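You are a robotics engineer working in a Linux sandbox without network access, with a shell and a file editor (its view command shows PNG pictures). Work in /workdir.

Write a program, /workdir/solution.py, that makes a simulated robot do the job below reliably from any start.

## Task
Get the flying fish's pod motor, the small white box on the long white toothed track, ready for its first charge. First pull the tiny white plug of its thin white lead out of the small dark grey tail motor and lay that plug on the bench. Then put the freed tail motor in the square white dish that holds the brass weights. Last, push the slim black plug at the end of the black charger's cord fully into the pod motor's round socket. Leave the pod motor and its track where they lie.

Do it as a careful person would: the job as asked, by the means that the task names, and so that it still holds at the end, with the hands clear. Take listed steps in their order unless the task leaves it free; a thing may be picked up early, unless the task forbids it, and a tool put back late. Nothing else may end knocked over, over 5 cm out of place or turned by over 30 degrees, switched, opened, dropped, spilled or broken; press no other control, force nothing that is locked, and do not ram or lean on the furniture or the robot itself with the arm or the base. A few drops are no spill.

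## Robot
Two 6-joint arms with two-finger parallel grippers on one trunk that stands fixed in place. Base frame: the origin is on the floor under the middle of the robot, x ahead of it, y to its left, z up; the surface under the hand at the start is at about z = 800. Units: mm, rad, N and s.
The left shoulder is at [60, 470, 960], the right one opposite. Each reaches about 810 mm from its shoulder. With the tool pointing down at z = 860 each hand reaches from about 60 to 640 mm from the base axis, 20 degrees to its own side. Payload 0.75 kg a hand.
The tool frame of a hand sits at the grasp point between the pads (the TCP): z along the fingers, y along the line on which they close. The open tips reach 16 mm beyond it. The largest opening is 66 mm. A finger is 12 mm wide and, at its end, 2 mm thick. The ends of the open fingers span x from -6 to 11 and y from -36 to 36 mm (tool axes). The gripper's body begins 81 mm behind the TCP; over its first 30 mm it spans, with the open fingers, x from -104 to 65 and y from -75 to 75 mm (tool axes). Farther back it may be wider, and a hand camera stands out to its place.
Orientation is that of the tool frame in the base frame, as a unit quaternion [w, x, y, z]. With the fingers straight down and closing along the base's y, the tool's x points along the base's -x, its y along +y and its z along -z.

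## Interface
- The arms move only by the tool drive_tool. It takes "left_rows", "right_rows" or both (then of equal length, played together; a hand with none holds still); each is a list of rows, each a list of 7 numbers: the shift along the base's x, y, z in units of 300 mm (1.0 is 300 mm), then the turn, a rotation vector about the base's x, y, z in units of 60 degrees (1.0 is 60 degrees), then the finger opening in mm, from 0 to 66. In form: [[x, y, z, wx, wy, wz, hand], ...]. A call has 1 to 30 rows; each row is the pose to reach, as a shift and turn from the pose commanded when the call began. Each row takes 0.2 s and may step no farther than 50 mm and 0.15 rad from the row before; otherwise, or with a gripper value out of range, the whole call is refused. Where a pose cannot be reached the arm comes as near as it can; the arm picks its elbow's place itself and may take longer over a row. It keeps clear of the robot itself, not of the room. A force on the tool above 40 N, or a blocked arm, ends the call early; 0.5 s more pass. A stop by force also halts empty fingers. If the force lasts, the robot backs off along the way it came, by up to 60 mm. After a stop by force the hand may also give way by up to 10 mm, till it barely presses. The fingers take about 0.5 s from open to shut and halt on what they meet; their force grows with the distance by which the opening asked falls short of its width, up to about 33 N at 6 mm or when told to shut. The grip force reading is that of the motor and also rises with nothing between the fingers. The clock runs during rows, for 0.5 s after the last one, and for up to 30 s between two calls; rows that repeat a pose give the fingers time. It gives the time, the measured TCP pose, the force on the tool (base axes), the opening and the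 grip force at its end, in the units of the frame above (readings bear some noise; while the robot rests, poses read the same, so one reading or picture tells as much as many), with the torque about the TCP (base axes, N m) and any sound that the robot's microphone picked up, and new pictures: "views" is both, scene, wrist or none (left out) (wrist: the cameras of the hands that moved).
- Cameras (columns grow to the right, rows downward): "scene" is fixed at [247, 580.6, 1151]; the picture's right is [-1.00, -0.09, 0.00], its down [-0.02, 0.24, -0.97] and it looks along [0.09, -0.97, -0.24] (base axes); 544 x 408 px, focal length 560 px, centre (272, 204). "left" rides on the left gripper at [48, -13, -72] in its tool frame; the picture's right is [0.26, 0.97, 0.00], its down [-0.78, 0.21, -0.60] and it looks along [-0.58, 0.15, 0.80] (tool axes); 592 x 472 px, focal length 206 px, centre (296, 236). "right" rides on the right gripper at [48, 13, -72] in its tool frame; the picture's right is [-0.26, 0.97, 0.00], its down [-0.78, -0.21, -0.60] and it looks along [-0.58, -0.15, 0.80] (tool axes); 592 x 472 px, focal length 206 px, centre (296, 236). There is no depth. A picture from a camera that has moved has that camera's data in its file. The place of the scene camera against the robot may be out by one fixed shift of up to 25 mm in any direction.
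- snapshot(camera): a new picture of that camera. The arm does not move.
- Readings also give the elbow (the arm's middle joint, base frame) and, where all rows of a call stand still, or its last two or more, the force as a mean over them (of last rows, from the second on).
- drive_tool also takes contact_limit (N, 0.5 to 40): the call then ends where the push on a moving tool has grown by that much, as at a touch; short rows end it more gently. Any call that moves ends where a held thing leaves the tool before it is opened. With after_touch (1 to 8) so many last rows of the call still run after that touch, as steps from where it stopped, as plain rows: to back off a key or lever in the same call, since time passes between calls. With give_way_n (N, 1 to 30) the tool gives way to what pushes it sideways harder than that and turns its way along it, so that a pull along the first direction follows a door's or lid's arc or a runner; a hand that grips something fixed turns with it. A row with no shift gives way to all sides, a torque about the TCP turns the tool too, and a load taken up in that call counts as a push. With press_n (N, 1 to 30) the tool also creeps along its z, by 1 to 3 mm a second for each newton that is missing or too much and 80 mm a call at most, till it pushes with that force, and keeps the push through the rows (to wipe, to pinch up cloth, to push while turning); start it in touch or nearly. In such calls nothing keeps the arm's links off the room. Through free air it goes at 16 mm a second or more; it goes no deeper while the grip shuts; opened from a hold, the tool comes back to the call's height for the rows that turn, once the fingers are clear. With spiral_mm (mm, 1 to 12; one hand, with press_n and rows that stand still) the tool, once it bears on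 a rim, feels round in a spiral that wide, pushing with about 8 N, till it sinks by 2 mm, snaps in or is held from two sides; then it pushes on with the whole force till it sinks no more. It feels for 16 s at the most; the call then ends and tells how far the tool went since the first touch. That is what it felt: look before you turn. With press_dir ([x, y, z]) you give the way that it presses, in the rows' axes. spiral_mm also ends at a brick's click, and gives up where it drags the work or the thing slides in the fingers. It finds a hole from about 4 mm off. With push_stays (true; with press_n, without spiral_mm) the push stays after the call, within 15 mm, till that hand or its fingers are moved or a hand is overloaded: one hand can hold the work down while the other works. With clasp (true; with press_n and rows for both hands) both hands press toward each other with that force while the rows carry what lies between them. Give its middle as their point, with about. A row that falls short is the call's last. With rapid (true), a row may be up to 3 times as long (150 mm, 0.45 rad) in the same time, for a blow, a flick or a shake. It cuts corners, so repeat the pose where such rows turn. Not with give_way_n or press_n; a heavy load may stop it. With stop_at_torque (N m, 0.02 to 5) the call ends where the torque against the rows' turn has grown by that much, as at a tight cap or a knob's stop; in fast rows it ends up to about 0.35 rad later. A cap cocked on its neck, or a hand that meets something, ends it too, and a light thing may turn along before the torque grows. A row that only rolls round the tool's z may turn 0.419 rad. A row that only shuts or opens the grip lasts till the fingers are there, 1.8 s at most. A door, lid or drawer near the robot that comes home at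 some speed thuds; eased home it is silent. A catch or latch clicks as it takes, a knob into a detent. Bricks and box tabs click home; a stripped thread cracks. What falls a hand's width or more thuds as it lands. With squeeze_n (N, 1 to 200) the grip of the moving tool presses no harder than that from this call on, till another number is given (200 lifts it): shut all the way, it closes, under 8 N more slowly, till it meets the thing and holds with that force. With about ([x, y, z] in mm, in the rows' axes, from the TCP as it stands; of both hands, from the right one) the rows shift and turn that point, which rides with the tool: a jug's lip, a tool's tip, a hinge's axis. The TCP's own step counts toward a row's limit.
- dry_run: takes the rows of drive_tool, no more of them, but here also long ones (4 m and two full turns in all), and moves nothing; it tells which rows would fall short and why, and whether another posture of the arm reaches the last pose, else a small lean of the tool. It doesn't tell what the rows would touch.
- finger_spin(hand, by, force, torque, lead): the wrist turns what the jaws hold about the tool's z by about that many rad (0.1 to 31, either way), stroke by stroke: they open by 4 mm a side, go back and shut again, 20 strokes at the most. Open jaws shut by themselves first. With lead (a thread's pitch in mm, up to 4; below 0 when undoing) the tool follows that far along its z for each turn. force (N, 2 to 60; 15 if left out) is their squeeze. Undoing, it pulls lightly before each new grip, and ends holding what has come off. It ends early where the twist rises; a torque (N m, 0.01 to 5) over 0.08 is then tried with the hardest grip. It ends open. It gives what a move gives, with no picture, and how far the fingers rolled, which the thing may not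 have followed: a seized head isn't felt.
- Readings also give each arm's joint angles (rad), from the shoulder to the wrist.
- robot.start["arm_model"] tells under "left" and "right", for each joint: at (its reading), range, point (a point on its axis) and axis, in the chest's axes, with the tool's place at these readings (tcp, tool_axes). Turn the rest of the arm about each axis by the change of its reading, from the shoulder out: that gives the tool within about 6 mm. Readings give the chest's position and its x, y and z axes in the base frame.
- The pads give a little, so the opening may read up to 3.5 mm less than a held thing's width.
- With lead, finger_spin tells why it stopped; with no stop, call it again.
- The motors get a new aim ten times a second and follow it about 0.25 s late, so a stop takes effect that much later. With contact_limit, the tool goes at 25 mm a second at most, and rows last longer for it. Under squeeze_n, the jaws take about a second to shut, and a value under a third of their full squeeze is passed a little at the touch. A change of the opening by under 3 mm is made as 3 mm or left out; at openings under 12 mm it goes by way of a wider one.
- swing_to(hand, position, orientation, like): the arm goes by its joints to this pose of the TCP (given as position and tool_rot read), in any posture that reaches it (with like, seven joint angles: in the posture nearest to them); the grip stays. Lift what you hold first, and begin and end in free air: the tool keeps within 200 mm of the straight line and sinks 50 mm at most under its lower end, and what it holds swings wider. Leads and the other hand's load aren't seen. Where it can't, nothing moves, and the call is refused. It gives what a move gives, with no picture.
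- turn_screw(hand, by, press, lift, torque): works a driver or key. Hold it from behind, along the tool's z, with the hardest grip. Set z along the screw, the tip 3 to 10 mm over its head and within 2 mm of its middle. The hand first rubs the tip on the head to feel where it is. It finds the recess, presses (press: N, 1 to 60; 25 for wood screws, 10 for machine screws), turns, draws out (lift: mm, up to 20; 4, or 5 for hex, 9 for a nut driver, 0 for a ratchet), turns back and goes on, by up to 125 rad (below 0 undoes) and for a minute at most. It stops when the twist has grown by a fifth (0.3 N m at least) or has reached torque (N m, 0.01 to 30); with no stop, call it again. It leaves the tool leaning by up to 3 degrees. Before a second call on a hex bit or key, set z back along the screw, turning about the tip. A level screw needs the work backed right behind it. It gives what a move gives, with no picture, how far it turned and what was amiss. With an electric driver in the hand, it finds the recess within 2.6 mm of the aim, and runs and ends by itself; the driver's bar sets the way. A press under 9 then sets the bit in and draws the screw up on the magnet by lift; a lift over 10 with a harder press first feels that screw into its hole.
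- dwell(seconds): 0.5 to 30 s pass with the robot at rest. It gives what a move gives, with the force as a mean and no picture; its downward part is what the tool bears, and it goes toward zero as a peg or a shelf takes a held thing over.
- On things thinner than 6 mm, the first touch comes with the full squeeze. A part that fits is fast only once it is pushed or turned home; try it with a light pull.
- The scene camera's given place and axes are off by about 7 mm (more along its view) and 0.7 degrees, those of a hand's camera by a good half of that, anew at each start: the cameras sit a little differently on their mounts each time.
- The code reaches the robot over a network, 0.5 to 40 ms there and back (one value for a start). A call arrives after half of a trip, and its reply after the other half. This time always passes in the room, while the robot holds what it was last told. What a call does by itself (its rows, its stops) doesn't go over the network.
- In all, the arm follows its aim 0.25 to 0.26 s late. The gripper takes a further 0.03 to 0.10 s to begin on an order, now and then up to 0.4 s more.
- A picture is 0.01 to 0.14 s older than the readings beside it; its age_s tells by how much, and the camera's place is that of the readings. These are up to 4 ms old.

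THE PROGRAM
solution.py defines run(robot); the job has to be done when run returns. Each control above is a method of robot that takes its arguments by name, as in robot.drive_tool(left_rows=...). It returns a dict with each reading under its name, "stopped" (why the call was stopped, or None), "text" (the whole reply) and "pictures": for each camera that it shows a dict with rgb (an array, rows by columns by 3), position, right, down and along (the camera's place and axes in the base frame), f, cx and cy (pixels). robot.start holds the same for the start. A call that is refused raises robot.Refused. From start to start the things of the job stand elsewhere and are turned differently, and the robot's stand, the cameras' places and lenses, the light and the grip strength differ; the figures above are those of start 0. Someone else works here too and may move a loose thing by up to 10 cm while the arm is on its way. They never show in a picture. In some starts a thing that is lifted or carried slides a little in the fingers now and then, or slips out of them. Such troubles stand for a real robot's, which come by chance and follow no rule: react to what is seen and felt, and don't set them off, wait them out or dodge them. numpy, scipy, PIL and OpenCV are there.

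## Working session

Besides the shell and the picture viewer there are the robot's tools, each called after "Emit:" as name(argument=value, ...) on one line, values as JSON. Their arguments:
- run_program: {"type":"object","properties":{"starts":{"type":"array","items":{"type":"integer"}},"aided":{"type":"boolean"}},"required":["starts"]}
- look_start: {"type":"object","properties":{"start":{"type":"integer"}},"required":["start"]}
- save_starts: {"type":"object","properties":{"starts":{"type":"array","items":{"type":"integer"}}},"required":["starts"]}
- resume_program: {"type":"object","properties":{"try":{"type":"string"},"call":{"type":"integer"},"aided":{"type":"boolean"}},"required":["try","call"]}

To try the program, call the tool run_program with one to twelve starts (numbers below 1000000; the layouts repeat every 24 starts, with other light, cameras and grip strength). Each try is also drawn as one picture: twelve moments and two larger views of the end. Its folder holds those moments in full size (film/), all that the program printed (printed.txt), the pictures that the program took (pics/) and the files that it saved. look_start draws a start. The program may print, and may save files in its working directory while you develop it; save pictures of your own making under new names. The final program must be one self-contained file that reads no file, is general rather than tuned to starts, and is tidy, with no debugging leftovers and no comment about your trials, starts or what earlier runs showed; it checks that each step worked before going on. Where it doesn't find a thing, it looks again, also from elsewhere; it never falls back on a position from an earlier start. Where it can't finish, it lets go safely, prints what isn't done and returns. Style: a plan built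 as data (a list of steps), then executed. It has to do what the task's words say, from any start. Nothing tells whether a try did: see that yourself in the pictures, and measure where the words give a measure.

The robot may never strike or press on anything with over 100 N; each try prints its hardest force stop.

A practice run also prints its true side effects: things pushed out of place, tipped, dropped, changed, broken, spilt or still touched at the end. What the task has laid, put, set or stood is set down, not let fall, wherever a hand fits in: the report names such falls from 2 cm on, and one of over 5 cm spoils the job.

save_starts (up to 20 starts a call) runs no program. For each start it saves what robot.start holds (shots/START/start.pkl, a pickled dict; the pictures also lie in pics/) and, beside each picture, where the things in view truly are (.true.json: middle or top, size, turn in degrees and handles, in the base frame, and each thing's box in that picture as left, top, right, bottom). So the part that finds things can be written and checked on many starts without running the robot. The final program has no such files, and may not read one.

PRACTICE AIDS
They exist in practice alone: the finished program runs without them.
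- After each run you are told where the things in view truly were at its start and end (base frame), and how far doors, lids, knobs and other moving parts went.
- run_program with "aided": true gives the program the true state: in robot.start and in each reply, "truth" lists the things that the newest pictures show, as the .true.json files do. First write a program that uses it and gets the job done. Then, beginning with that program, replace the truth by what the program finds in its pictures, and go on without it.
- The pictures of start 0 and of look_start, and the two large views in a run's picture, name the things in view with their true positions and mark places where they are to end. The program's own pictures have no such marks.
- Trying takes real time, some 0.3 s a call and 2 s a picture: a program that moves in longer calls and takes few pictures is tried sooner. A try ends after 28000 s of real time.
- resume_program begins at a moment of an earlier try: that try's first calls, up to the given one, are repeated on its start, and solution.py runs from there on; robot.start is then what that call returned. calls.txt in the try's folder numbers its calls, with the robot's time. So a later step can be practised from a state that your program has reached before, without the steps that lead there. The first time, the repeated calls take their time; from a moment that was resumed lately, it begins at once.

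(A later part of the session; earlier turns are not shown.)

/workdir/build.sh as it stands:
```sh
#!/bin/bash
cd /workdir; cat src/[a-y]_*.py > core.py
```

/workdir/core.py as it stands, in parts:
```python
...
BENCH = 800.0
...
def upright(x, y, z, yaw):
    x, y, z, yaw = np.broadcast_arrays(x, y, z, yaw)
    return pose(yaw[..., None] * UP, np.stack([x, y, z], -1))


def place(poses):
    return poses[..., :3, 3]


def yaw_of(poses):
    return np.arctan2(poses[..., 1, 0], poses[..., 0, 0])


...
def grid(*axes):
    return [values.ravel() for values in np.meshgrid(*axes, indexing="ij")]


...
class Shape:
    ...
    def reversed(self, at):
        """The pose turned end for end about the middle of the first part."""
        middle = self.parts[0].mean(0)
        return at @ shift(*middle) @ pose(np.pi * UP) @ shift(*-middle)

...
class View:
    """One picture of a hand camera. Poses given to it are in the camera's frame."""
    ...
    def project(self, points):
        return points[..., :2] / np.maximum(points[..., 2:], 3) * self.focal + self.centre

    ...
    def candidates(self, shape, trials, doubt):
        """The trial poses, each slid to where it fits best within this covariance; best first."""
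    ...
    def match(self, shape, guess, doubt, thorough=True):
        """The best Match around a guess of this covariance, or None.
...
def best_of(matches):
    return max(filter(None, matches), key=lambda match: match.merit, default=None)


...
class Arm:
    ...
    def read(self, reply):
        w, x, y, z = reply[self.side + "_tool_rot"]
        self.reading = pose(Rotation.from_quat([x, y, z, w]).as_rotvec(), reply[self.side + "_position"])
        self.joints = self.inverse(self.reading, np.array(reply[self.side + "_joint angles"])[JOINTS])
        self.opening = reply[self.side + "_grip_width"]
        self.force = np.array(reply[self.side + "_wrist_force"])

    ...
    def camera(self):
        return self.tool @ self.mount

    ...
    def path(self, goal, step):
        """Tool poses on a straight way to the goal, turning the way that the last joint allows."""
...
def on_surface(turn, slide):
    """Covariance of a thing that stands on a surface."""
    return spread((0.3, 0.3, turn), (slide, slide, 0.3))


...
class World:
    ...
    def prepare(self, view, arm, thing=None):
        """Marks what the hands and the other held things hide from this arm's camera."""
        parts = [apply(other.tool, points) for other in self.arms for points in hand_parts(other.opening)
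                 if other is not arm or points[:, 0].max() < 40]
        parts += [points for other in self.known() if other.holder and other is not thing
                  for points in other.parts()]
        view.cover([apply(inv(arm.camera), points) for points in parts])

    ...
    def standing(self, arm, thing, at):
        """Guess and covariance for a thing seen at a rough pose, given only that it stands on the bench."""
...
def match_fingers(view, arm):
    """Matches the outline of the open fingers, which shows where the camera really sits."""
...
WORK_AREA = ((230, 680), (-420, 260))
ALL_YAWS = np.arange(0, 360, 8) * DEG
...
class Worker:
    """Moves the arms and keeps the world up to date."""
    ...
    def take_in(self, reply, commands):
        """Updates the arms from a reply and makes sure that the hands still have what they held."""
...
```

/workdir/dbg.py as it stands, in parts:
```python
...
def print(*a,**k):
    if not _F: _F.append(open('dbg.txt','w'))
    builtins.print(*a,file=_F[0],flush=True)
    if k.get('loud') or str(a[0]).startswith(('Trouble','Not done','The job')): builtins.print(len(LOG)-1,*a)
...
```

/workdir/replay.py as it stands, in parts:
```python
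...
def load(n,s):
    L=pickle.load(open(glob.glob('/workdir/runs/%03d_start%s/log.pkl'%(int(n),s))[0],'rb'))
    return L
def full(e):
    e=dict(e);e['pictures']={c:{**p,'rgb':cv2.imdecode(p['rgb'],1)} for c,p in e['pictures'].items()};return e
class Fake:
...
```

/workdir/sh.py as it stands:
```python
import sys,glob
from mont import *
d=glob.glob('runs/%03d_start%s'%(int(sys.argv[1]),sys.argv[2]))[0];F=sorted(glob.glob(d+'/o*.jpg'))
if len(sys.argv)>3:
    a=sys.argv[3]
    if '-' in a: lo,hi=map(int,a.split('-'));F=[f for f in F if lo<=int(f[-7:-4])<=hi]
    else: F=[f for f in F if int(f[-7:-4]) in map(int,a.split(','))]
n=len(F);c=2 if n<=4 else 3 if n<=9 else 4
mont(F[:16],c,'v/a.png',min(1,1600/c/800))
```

View /workdir/v/a.png

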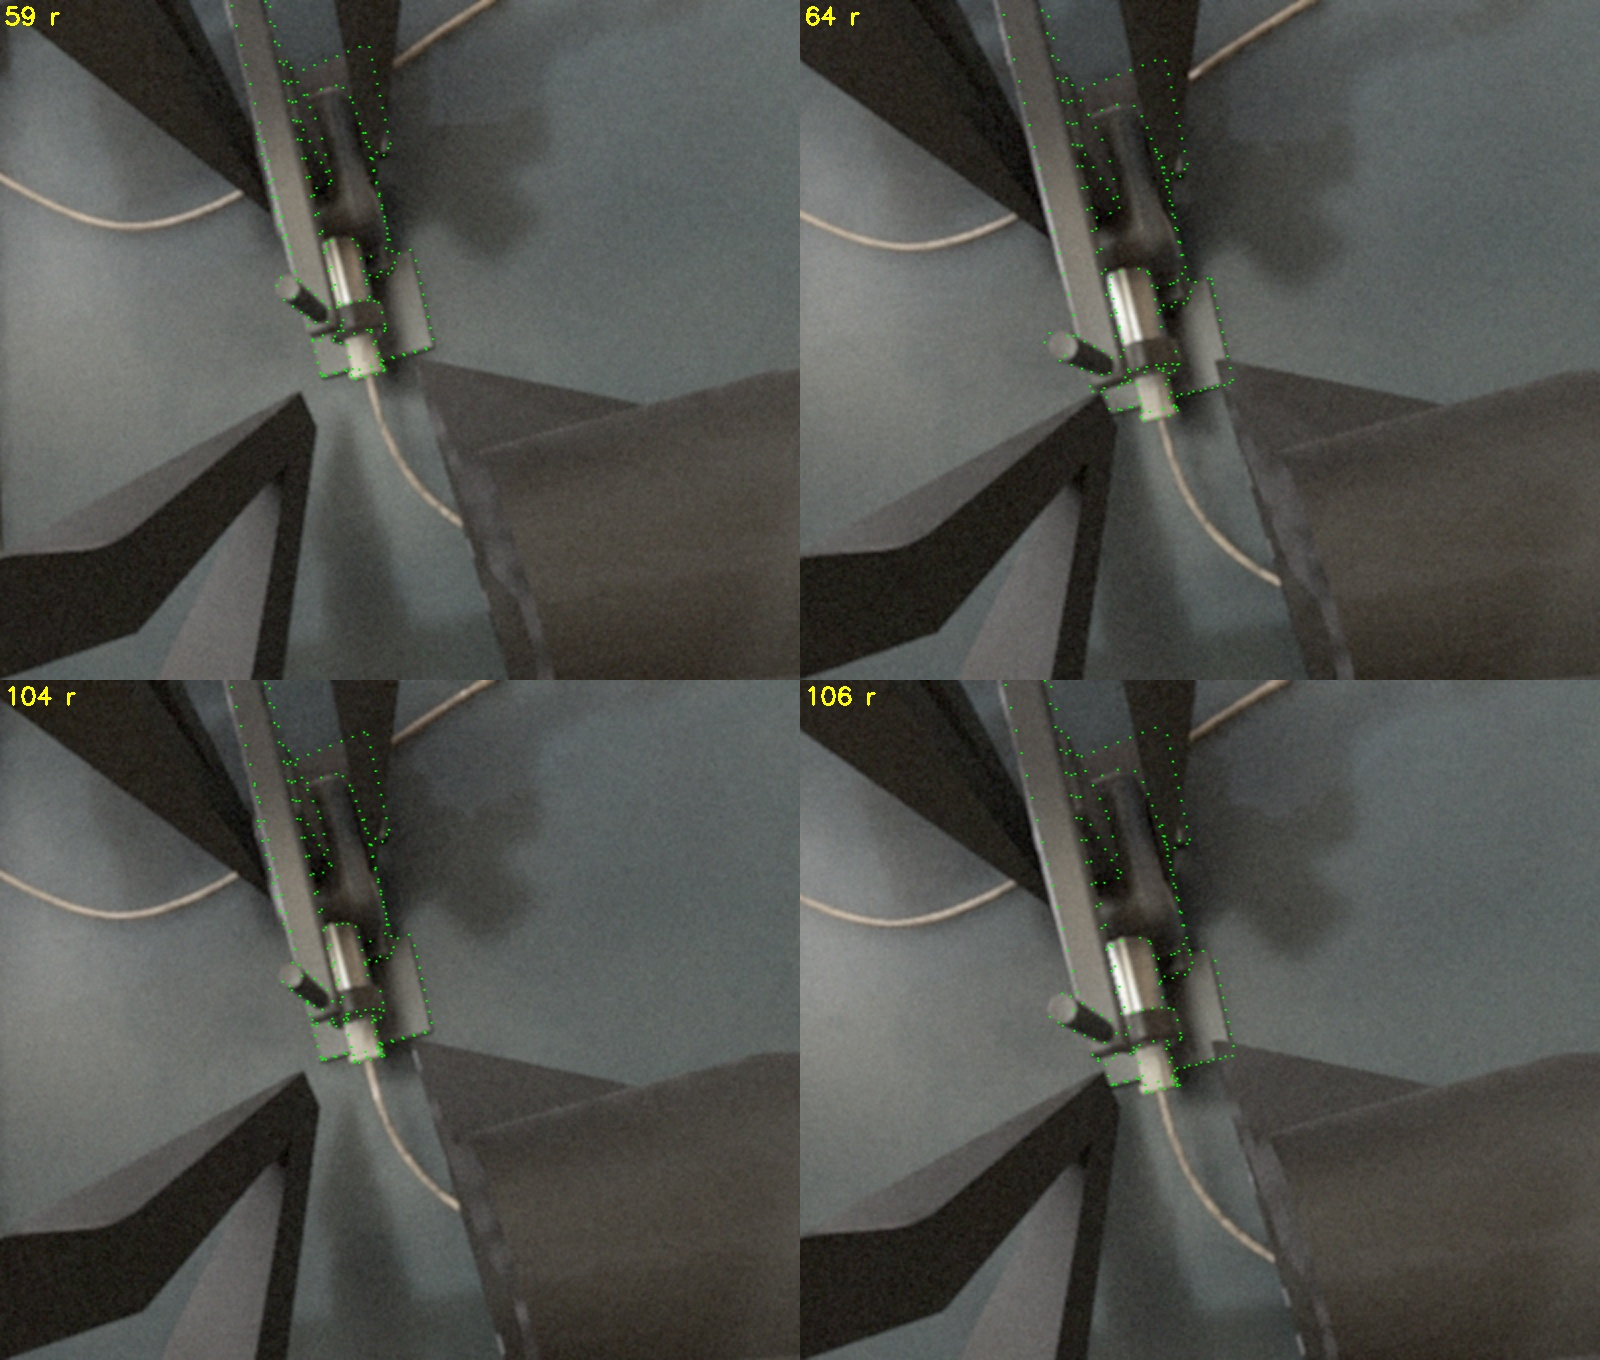

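```bash
cd /workdir; cp -r src src_bak7; cat replay.py; ls *.py | tr '\n' ' '; cat runs/024_start20/printed.txt | head -20; ls runs/024_start20 | grep -v jpg
```

```text
import sys,glob,pickle,os,cv2,numpy as np
def load(n,s):
    L=pickle.load(open(glob.glob('/workdir/runs/%03d_start%s/log.pkl'%(int(n),s))[0],'rb'))
    return L
def full(e):
    e=dict(e);e['pictures']={c:{**p,'rgb':cv2.imdecode(p['rgb'],1)} for c,p in e['pictures'].items()};return e
class Fake:
    class Refused(Exception): pass
    def __init__(s,L): s.L=L;s.i=0;s.start=full(L[0][2])
    def __getattr__(s,n):
        def f(**k): s.i+=1;e=full(s.L[s.i][2]);e.pop('tracks',0);return e
        return f
if __name__=='__main__':
    L=load(*sys.argv[1:3]);sys.path.insert(0,'/workdir');import solution
    os.makedirs('/workdir/runs/999_start0',exist_ok=True);os.chdir('/workdir/runs/999_start0')
    for f in glob.glob('*.jpg'): os.remove(f)
    solution.run(Fake(L))
an1.py an2.py body.py c1.py c2.py c3.py c4.py c5.py calib.py cf.py core.py dbg.py dbgv.py e1.py exp.py exp2.py fit5.py fit_dish.py geo.py hits.py lag1.py lag2.py lag3.py lag4.py lib0.py lib1.py models0.py mont.py q1.py replay.py sh.py show0.py solution.py sub.py summ.py summ2.py t1.py t10.py t11.py t12.py t13.py t14.py t15.py t2.py t3.py t4.py t5.py t6.py t7.py t8.py t9.py tw.py zm.py zp.py zs.py 12 Trouble on the way to pull the lead's plug out of the tail motor and lay it on the bench: the charger plug is not where it was expected
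26 Trouble on the way to pull the lead's plug out of the tail motor and lay it on the bench: the charger plug is not where it was expected
40 Trouble on the way to pull the lead's plug out of the tail motor and lay it on the bench: the charger plug is not where it was expected
54 Trouble on the way to pull the lead's plug out of the tail motor and lay it on the bench: the charger plug is not where it was expected
68 Trouble on the way to pull the lead's plug out of the tail motor and lay it on the bench: the charger plug is not where it was expected
70 Not done: pull the lead's plug out of the tail motor and lay it on the bench
70 Not done: put the tail motor in the dish
70 Not done: push the charger's plug into the pod motor's socket
calls.txt
dbg.txt
film
film.png
log.pkl
pics
printed.txt
solution.py
```

```bash
cd /workdir; python3 sh.py 24 20 2,3,5,6,8,9,11,12; ls shots/20; python3 - <<'E'
import json
for t in json.load(open('/workdir/shots/20/pics/000_right.true.json' if __import__('os').path.exists('/workdir/shots/20/pics/000_right.true.json') else __import__('glob').glob('/workdir/shots/20/**/*scene*.true.json',recursive=True)[0])): print(t)
E
```

```text
pics
start.pkl
time_s
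things
```

View /workdir/v/a.png

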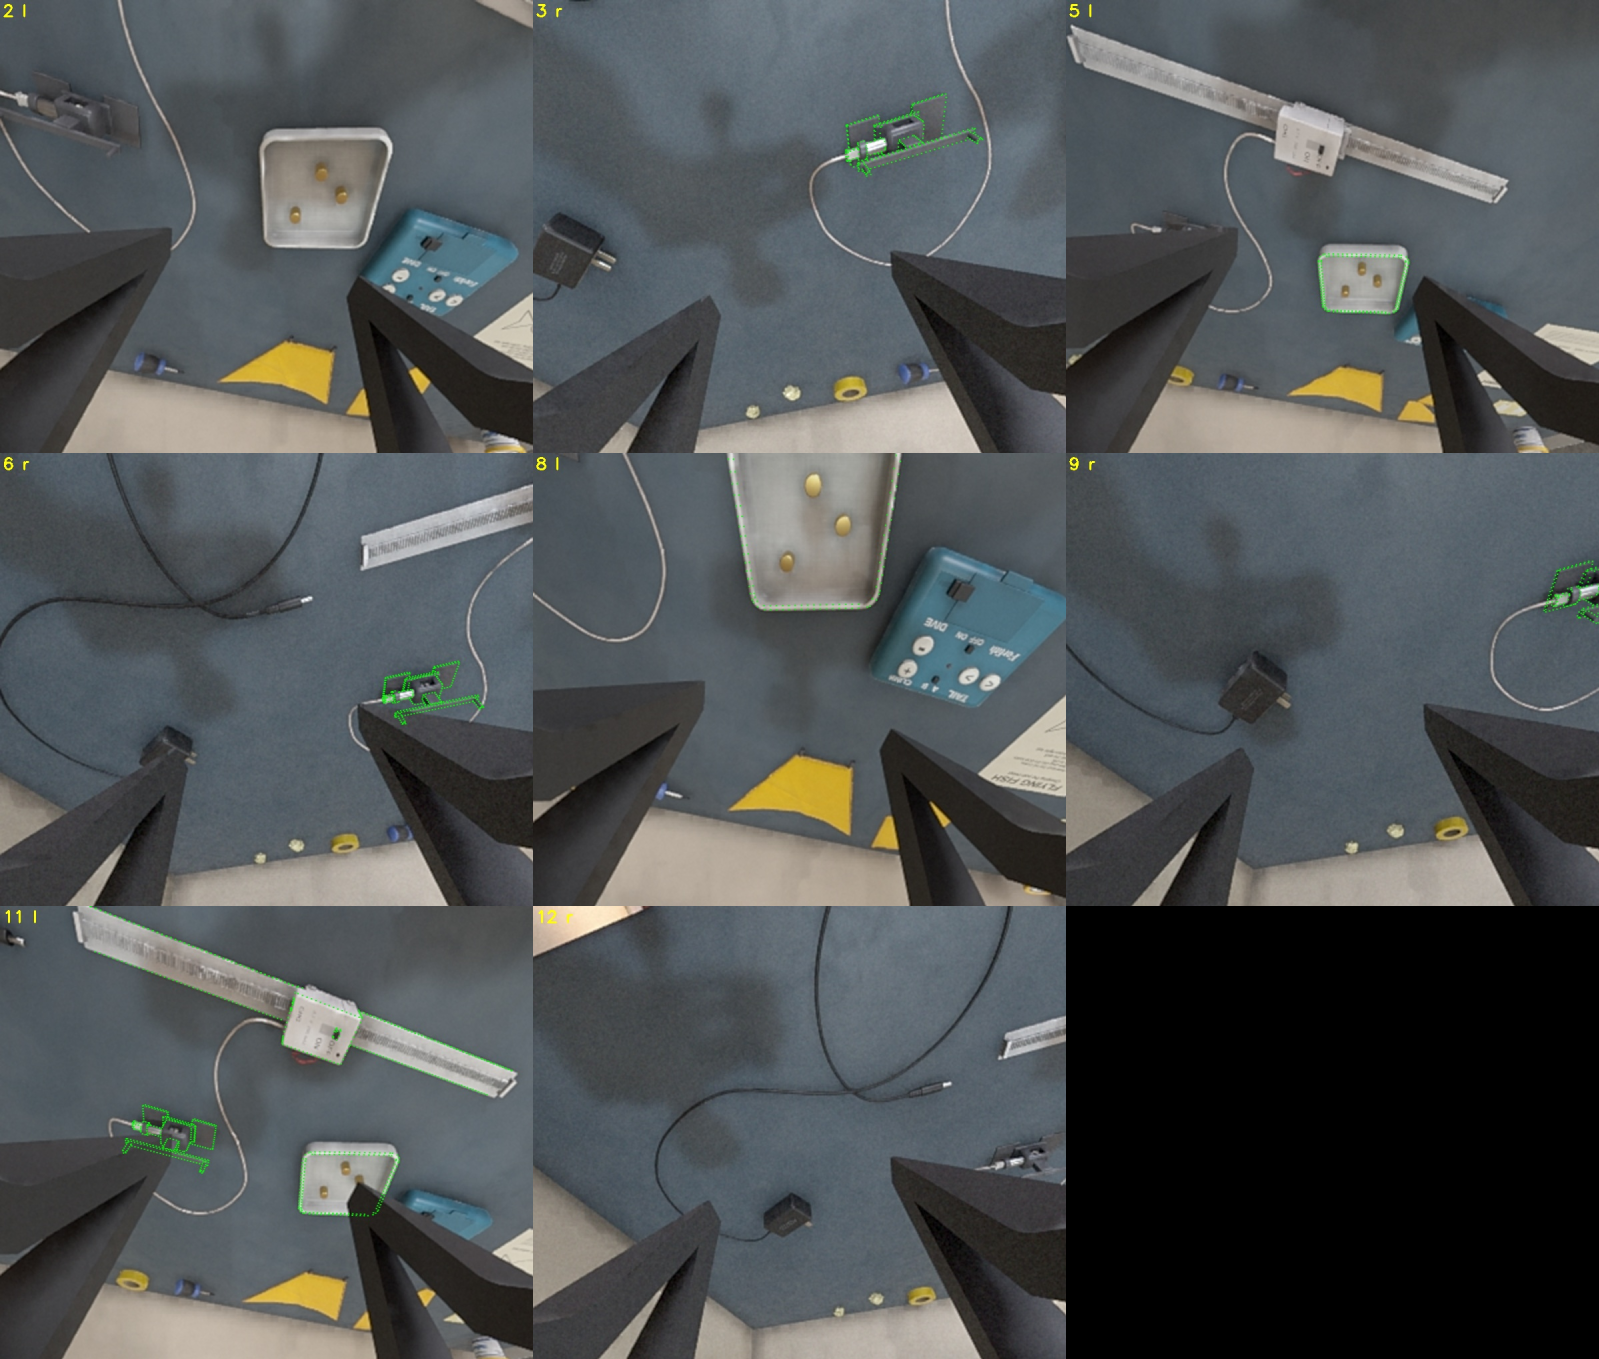

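```bash
cd /workdir; ./build.sh; cat > t16.py <<'E'
import sys,glob,pickle,json,re
from core import *
from replay import load,full,Fake
from multiprocessing import Pool
def truth(start):
    import os
    for f in glob.glob('shots/%d/pics/*.true.json'%(start%24)):
        for t in json.load(open(f))['things']:
            if t['name'].startswith('charger plug'): return t
def job(rs):
    run,start=rs;L=load(run,start);w=Worker(Fake(L));out=[]
    txt=open('runs/%03d_start%d/dbg.txt'%(run,start)).read().split('== stage')[0]
    ids=[int(x) for x in re.findall(r'^ *(\d+) look',txt,re.M) if int(x)<=12]
    for i in ids:
        e=full(L[i][2]);w.take_in(e,{});side=list(e['pictures'])[0];arm=w.left if side=='left' else w.right
        v=View(e['pictures'][side])
        if not arm.calibrated:
            f=match_fingers(v,arm)
            if f and f.quality>.88: arm.mount,arm.calibrated=inv(f.at),True
        W=w.world;thing=w.plug;W.prepare(v,arm,thing);eye=inv(arm.camera)
        tile=np.clip(0.3*(place(arm.camera)[2]-BENCH),30,90)
        x,y,yaw=grid(*(np.arange(low+tile/2,high+tile/2,tile) for low,high in WORK_AREA),ALL_YAWS)
        trials=upright(x,y,BENCH,yaw);there=place(eye@trials)
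        inside=np.all(np.abs(v.project(there)-v.centre)<v.centre+20,1)
        trials=eye@trials[inside&(norm(there,axis=1)<450)]
        C=v.candidates(thing.shape,trials,on_surface(0,tile/5))
        seen=[]
        for rank,at in enumerate(C[:60]):
            p=place(arm.camera@at)
            if any(norm(p-s)<12 for s in seen): continue
            seen.append(p)
            m=best_of(v.match(thing.shape,*W.standing(arm,thing,a)) for a in (at,thing.shape.reversed(at)))
            if m: out.append(dict(run=run,start=start,i=i,rank=rank,nth=len(seen),at=m.at,q=m.quality,s=m.shown,m=m.surprise,p=place(arm.camera@m.at),yaw=yaw_of(arm.camera@m.at),side=side))
            if len(seen)>=5: break
    return out
if __name__=='__main__':
    print(truth(20))
    R=[(22,s) for s in range(2,8)]+[(23,s) for s in range(8,14)]+[(24,s) for s in range(14,24)]
    with Pool(2) as p: O=sum(p.map(job,R),[])
    pickle.dump(O,open('plugcands.pkl','wb'));print(len(O))
E
OMP_NUM_THREADS=1 OPENBLAS_NUM_THREADS=1 timeout 550 python3 t16.py
```

```text
{'name': 'charger plug', 'centre': [370.0, -211.0, 805.0], 'size': [9.0, 9.0, 40.0], 'yaw': 0.0, 'tilt': 90, 'foot_top_z': [800.0, 809.0], 'box': [399, 305, 429, 317]}
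500
```

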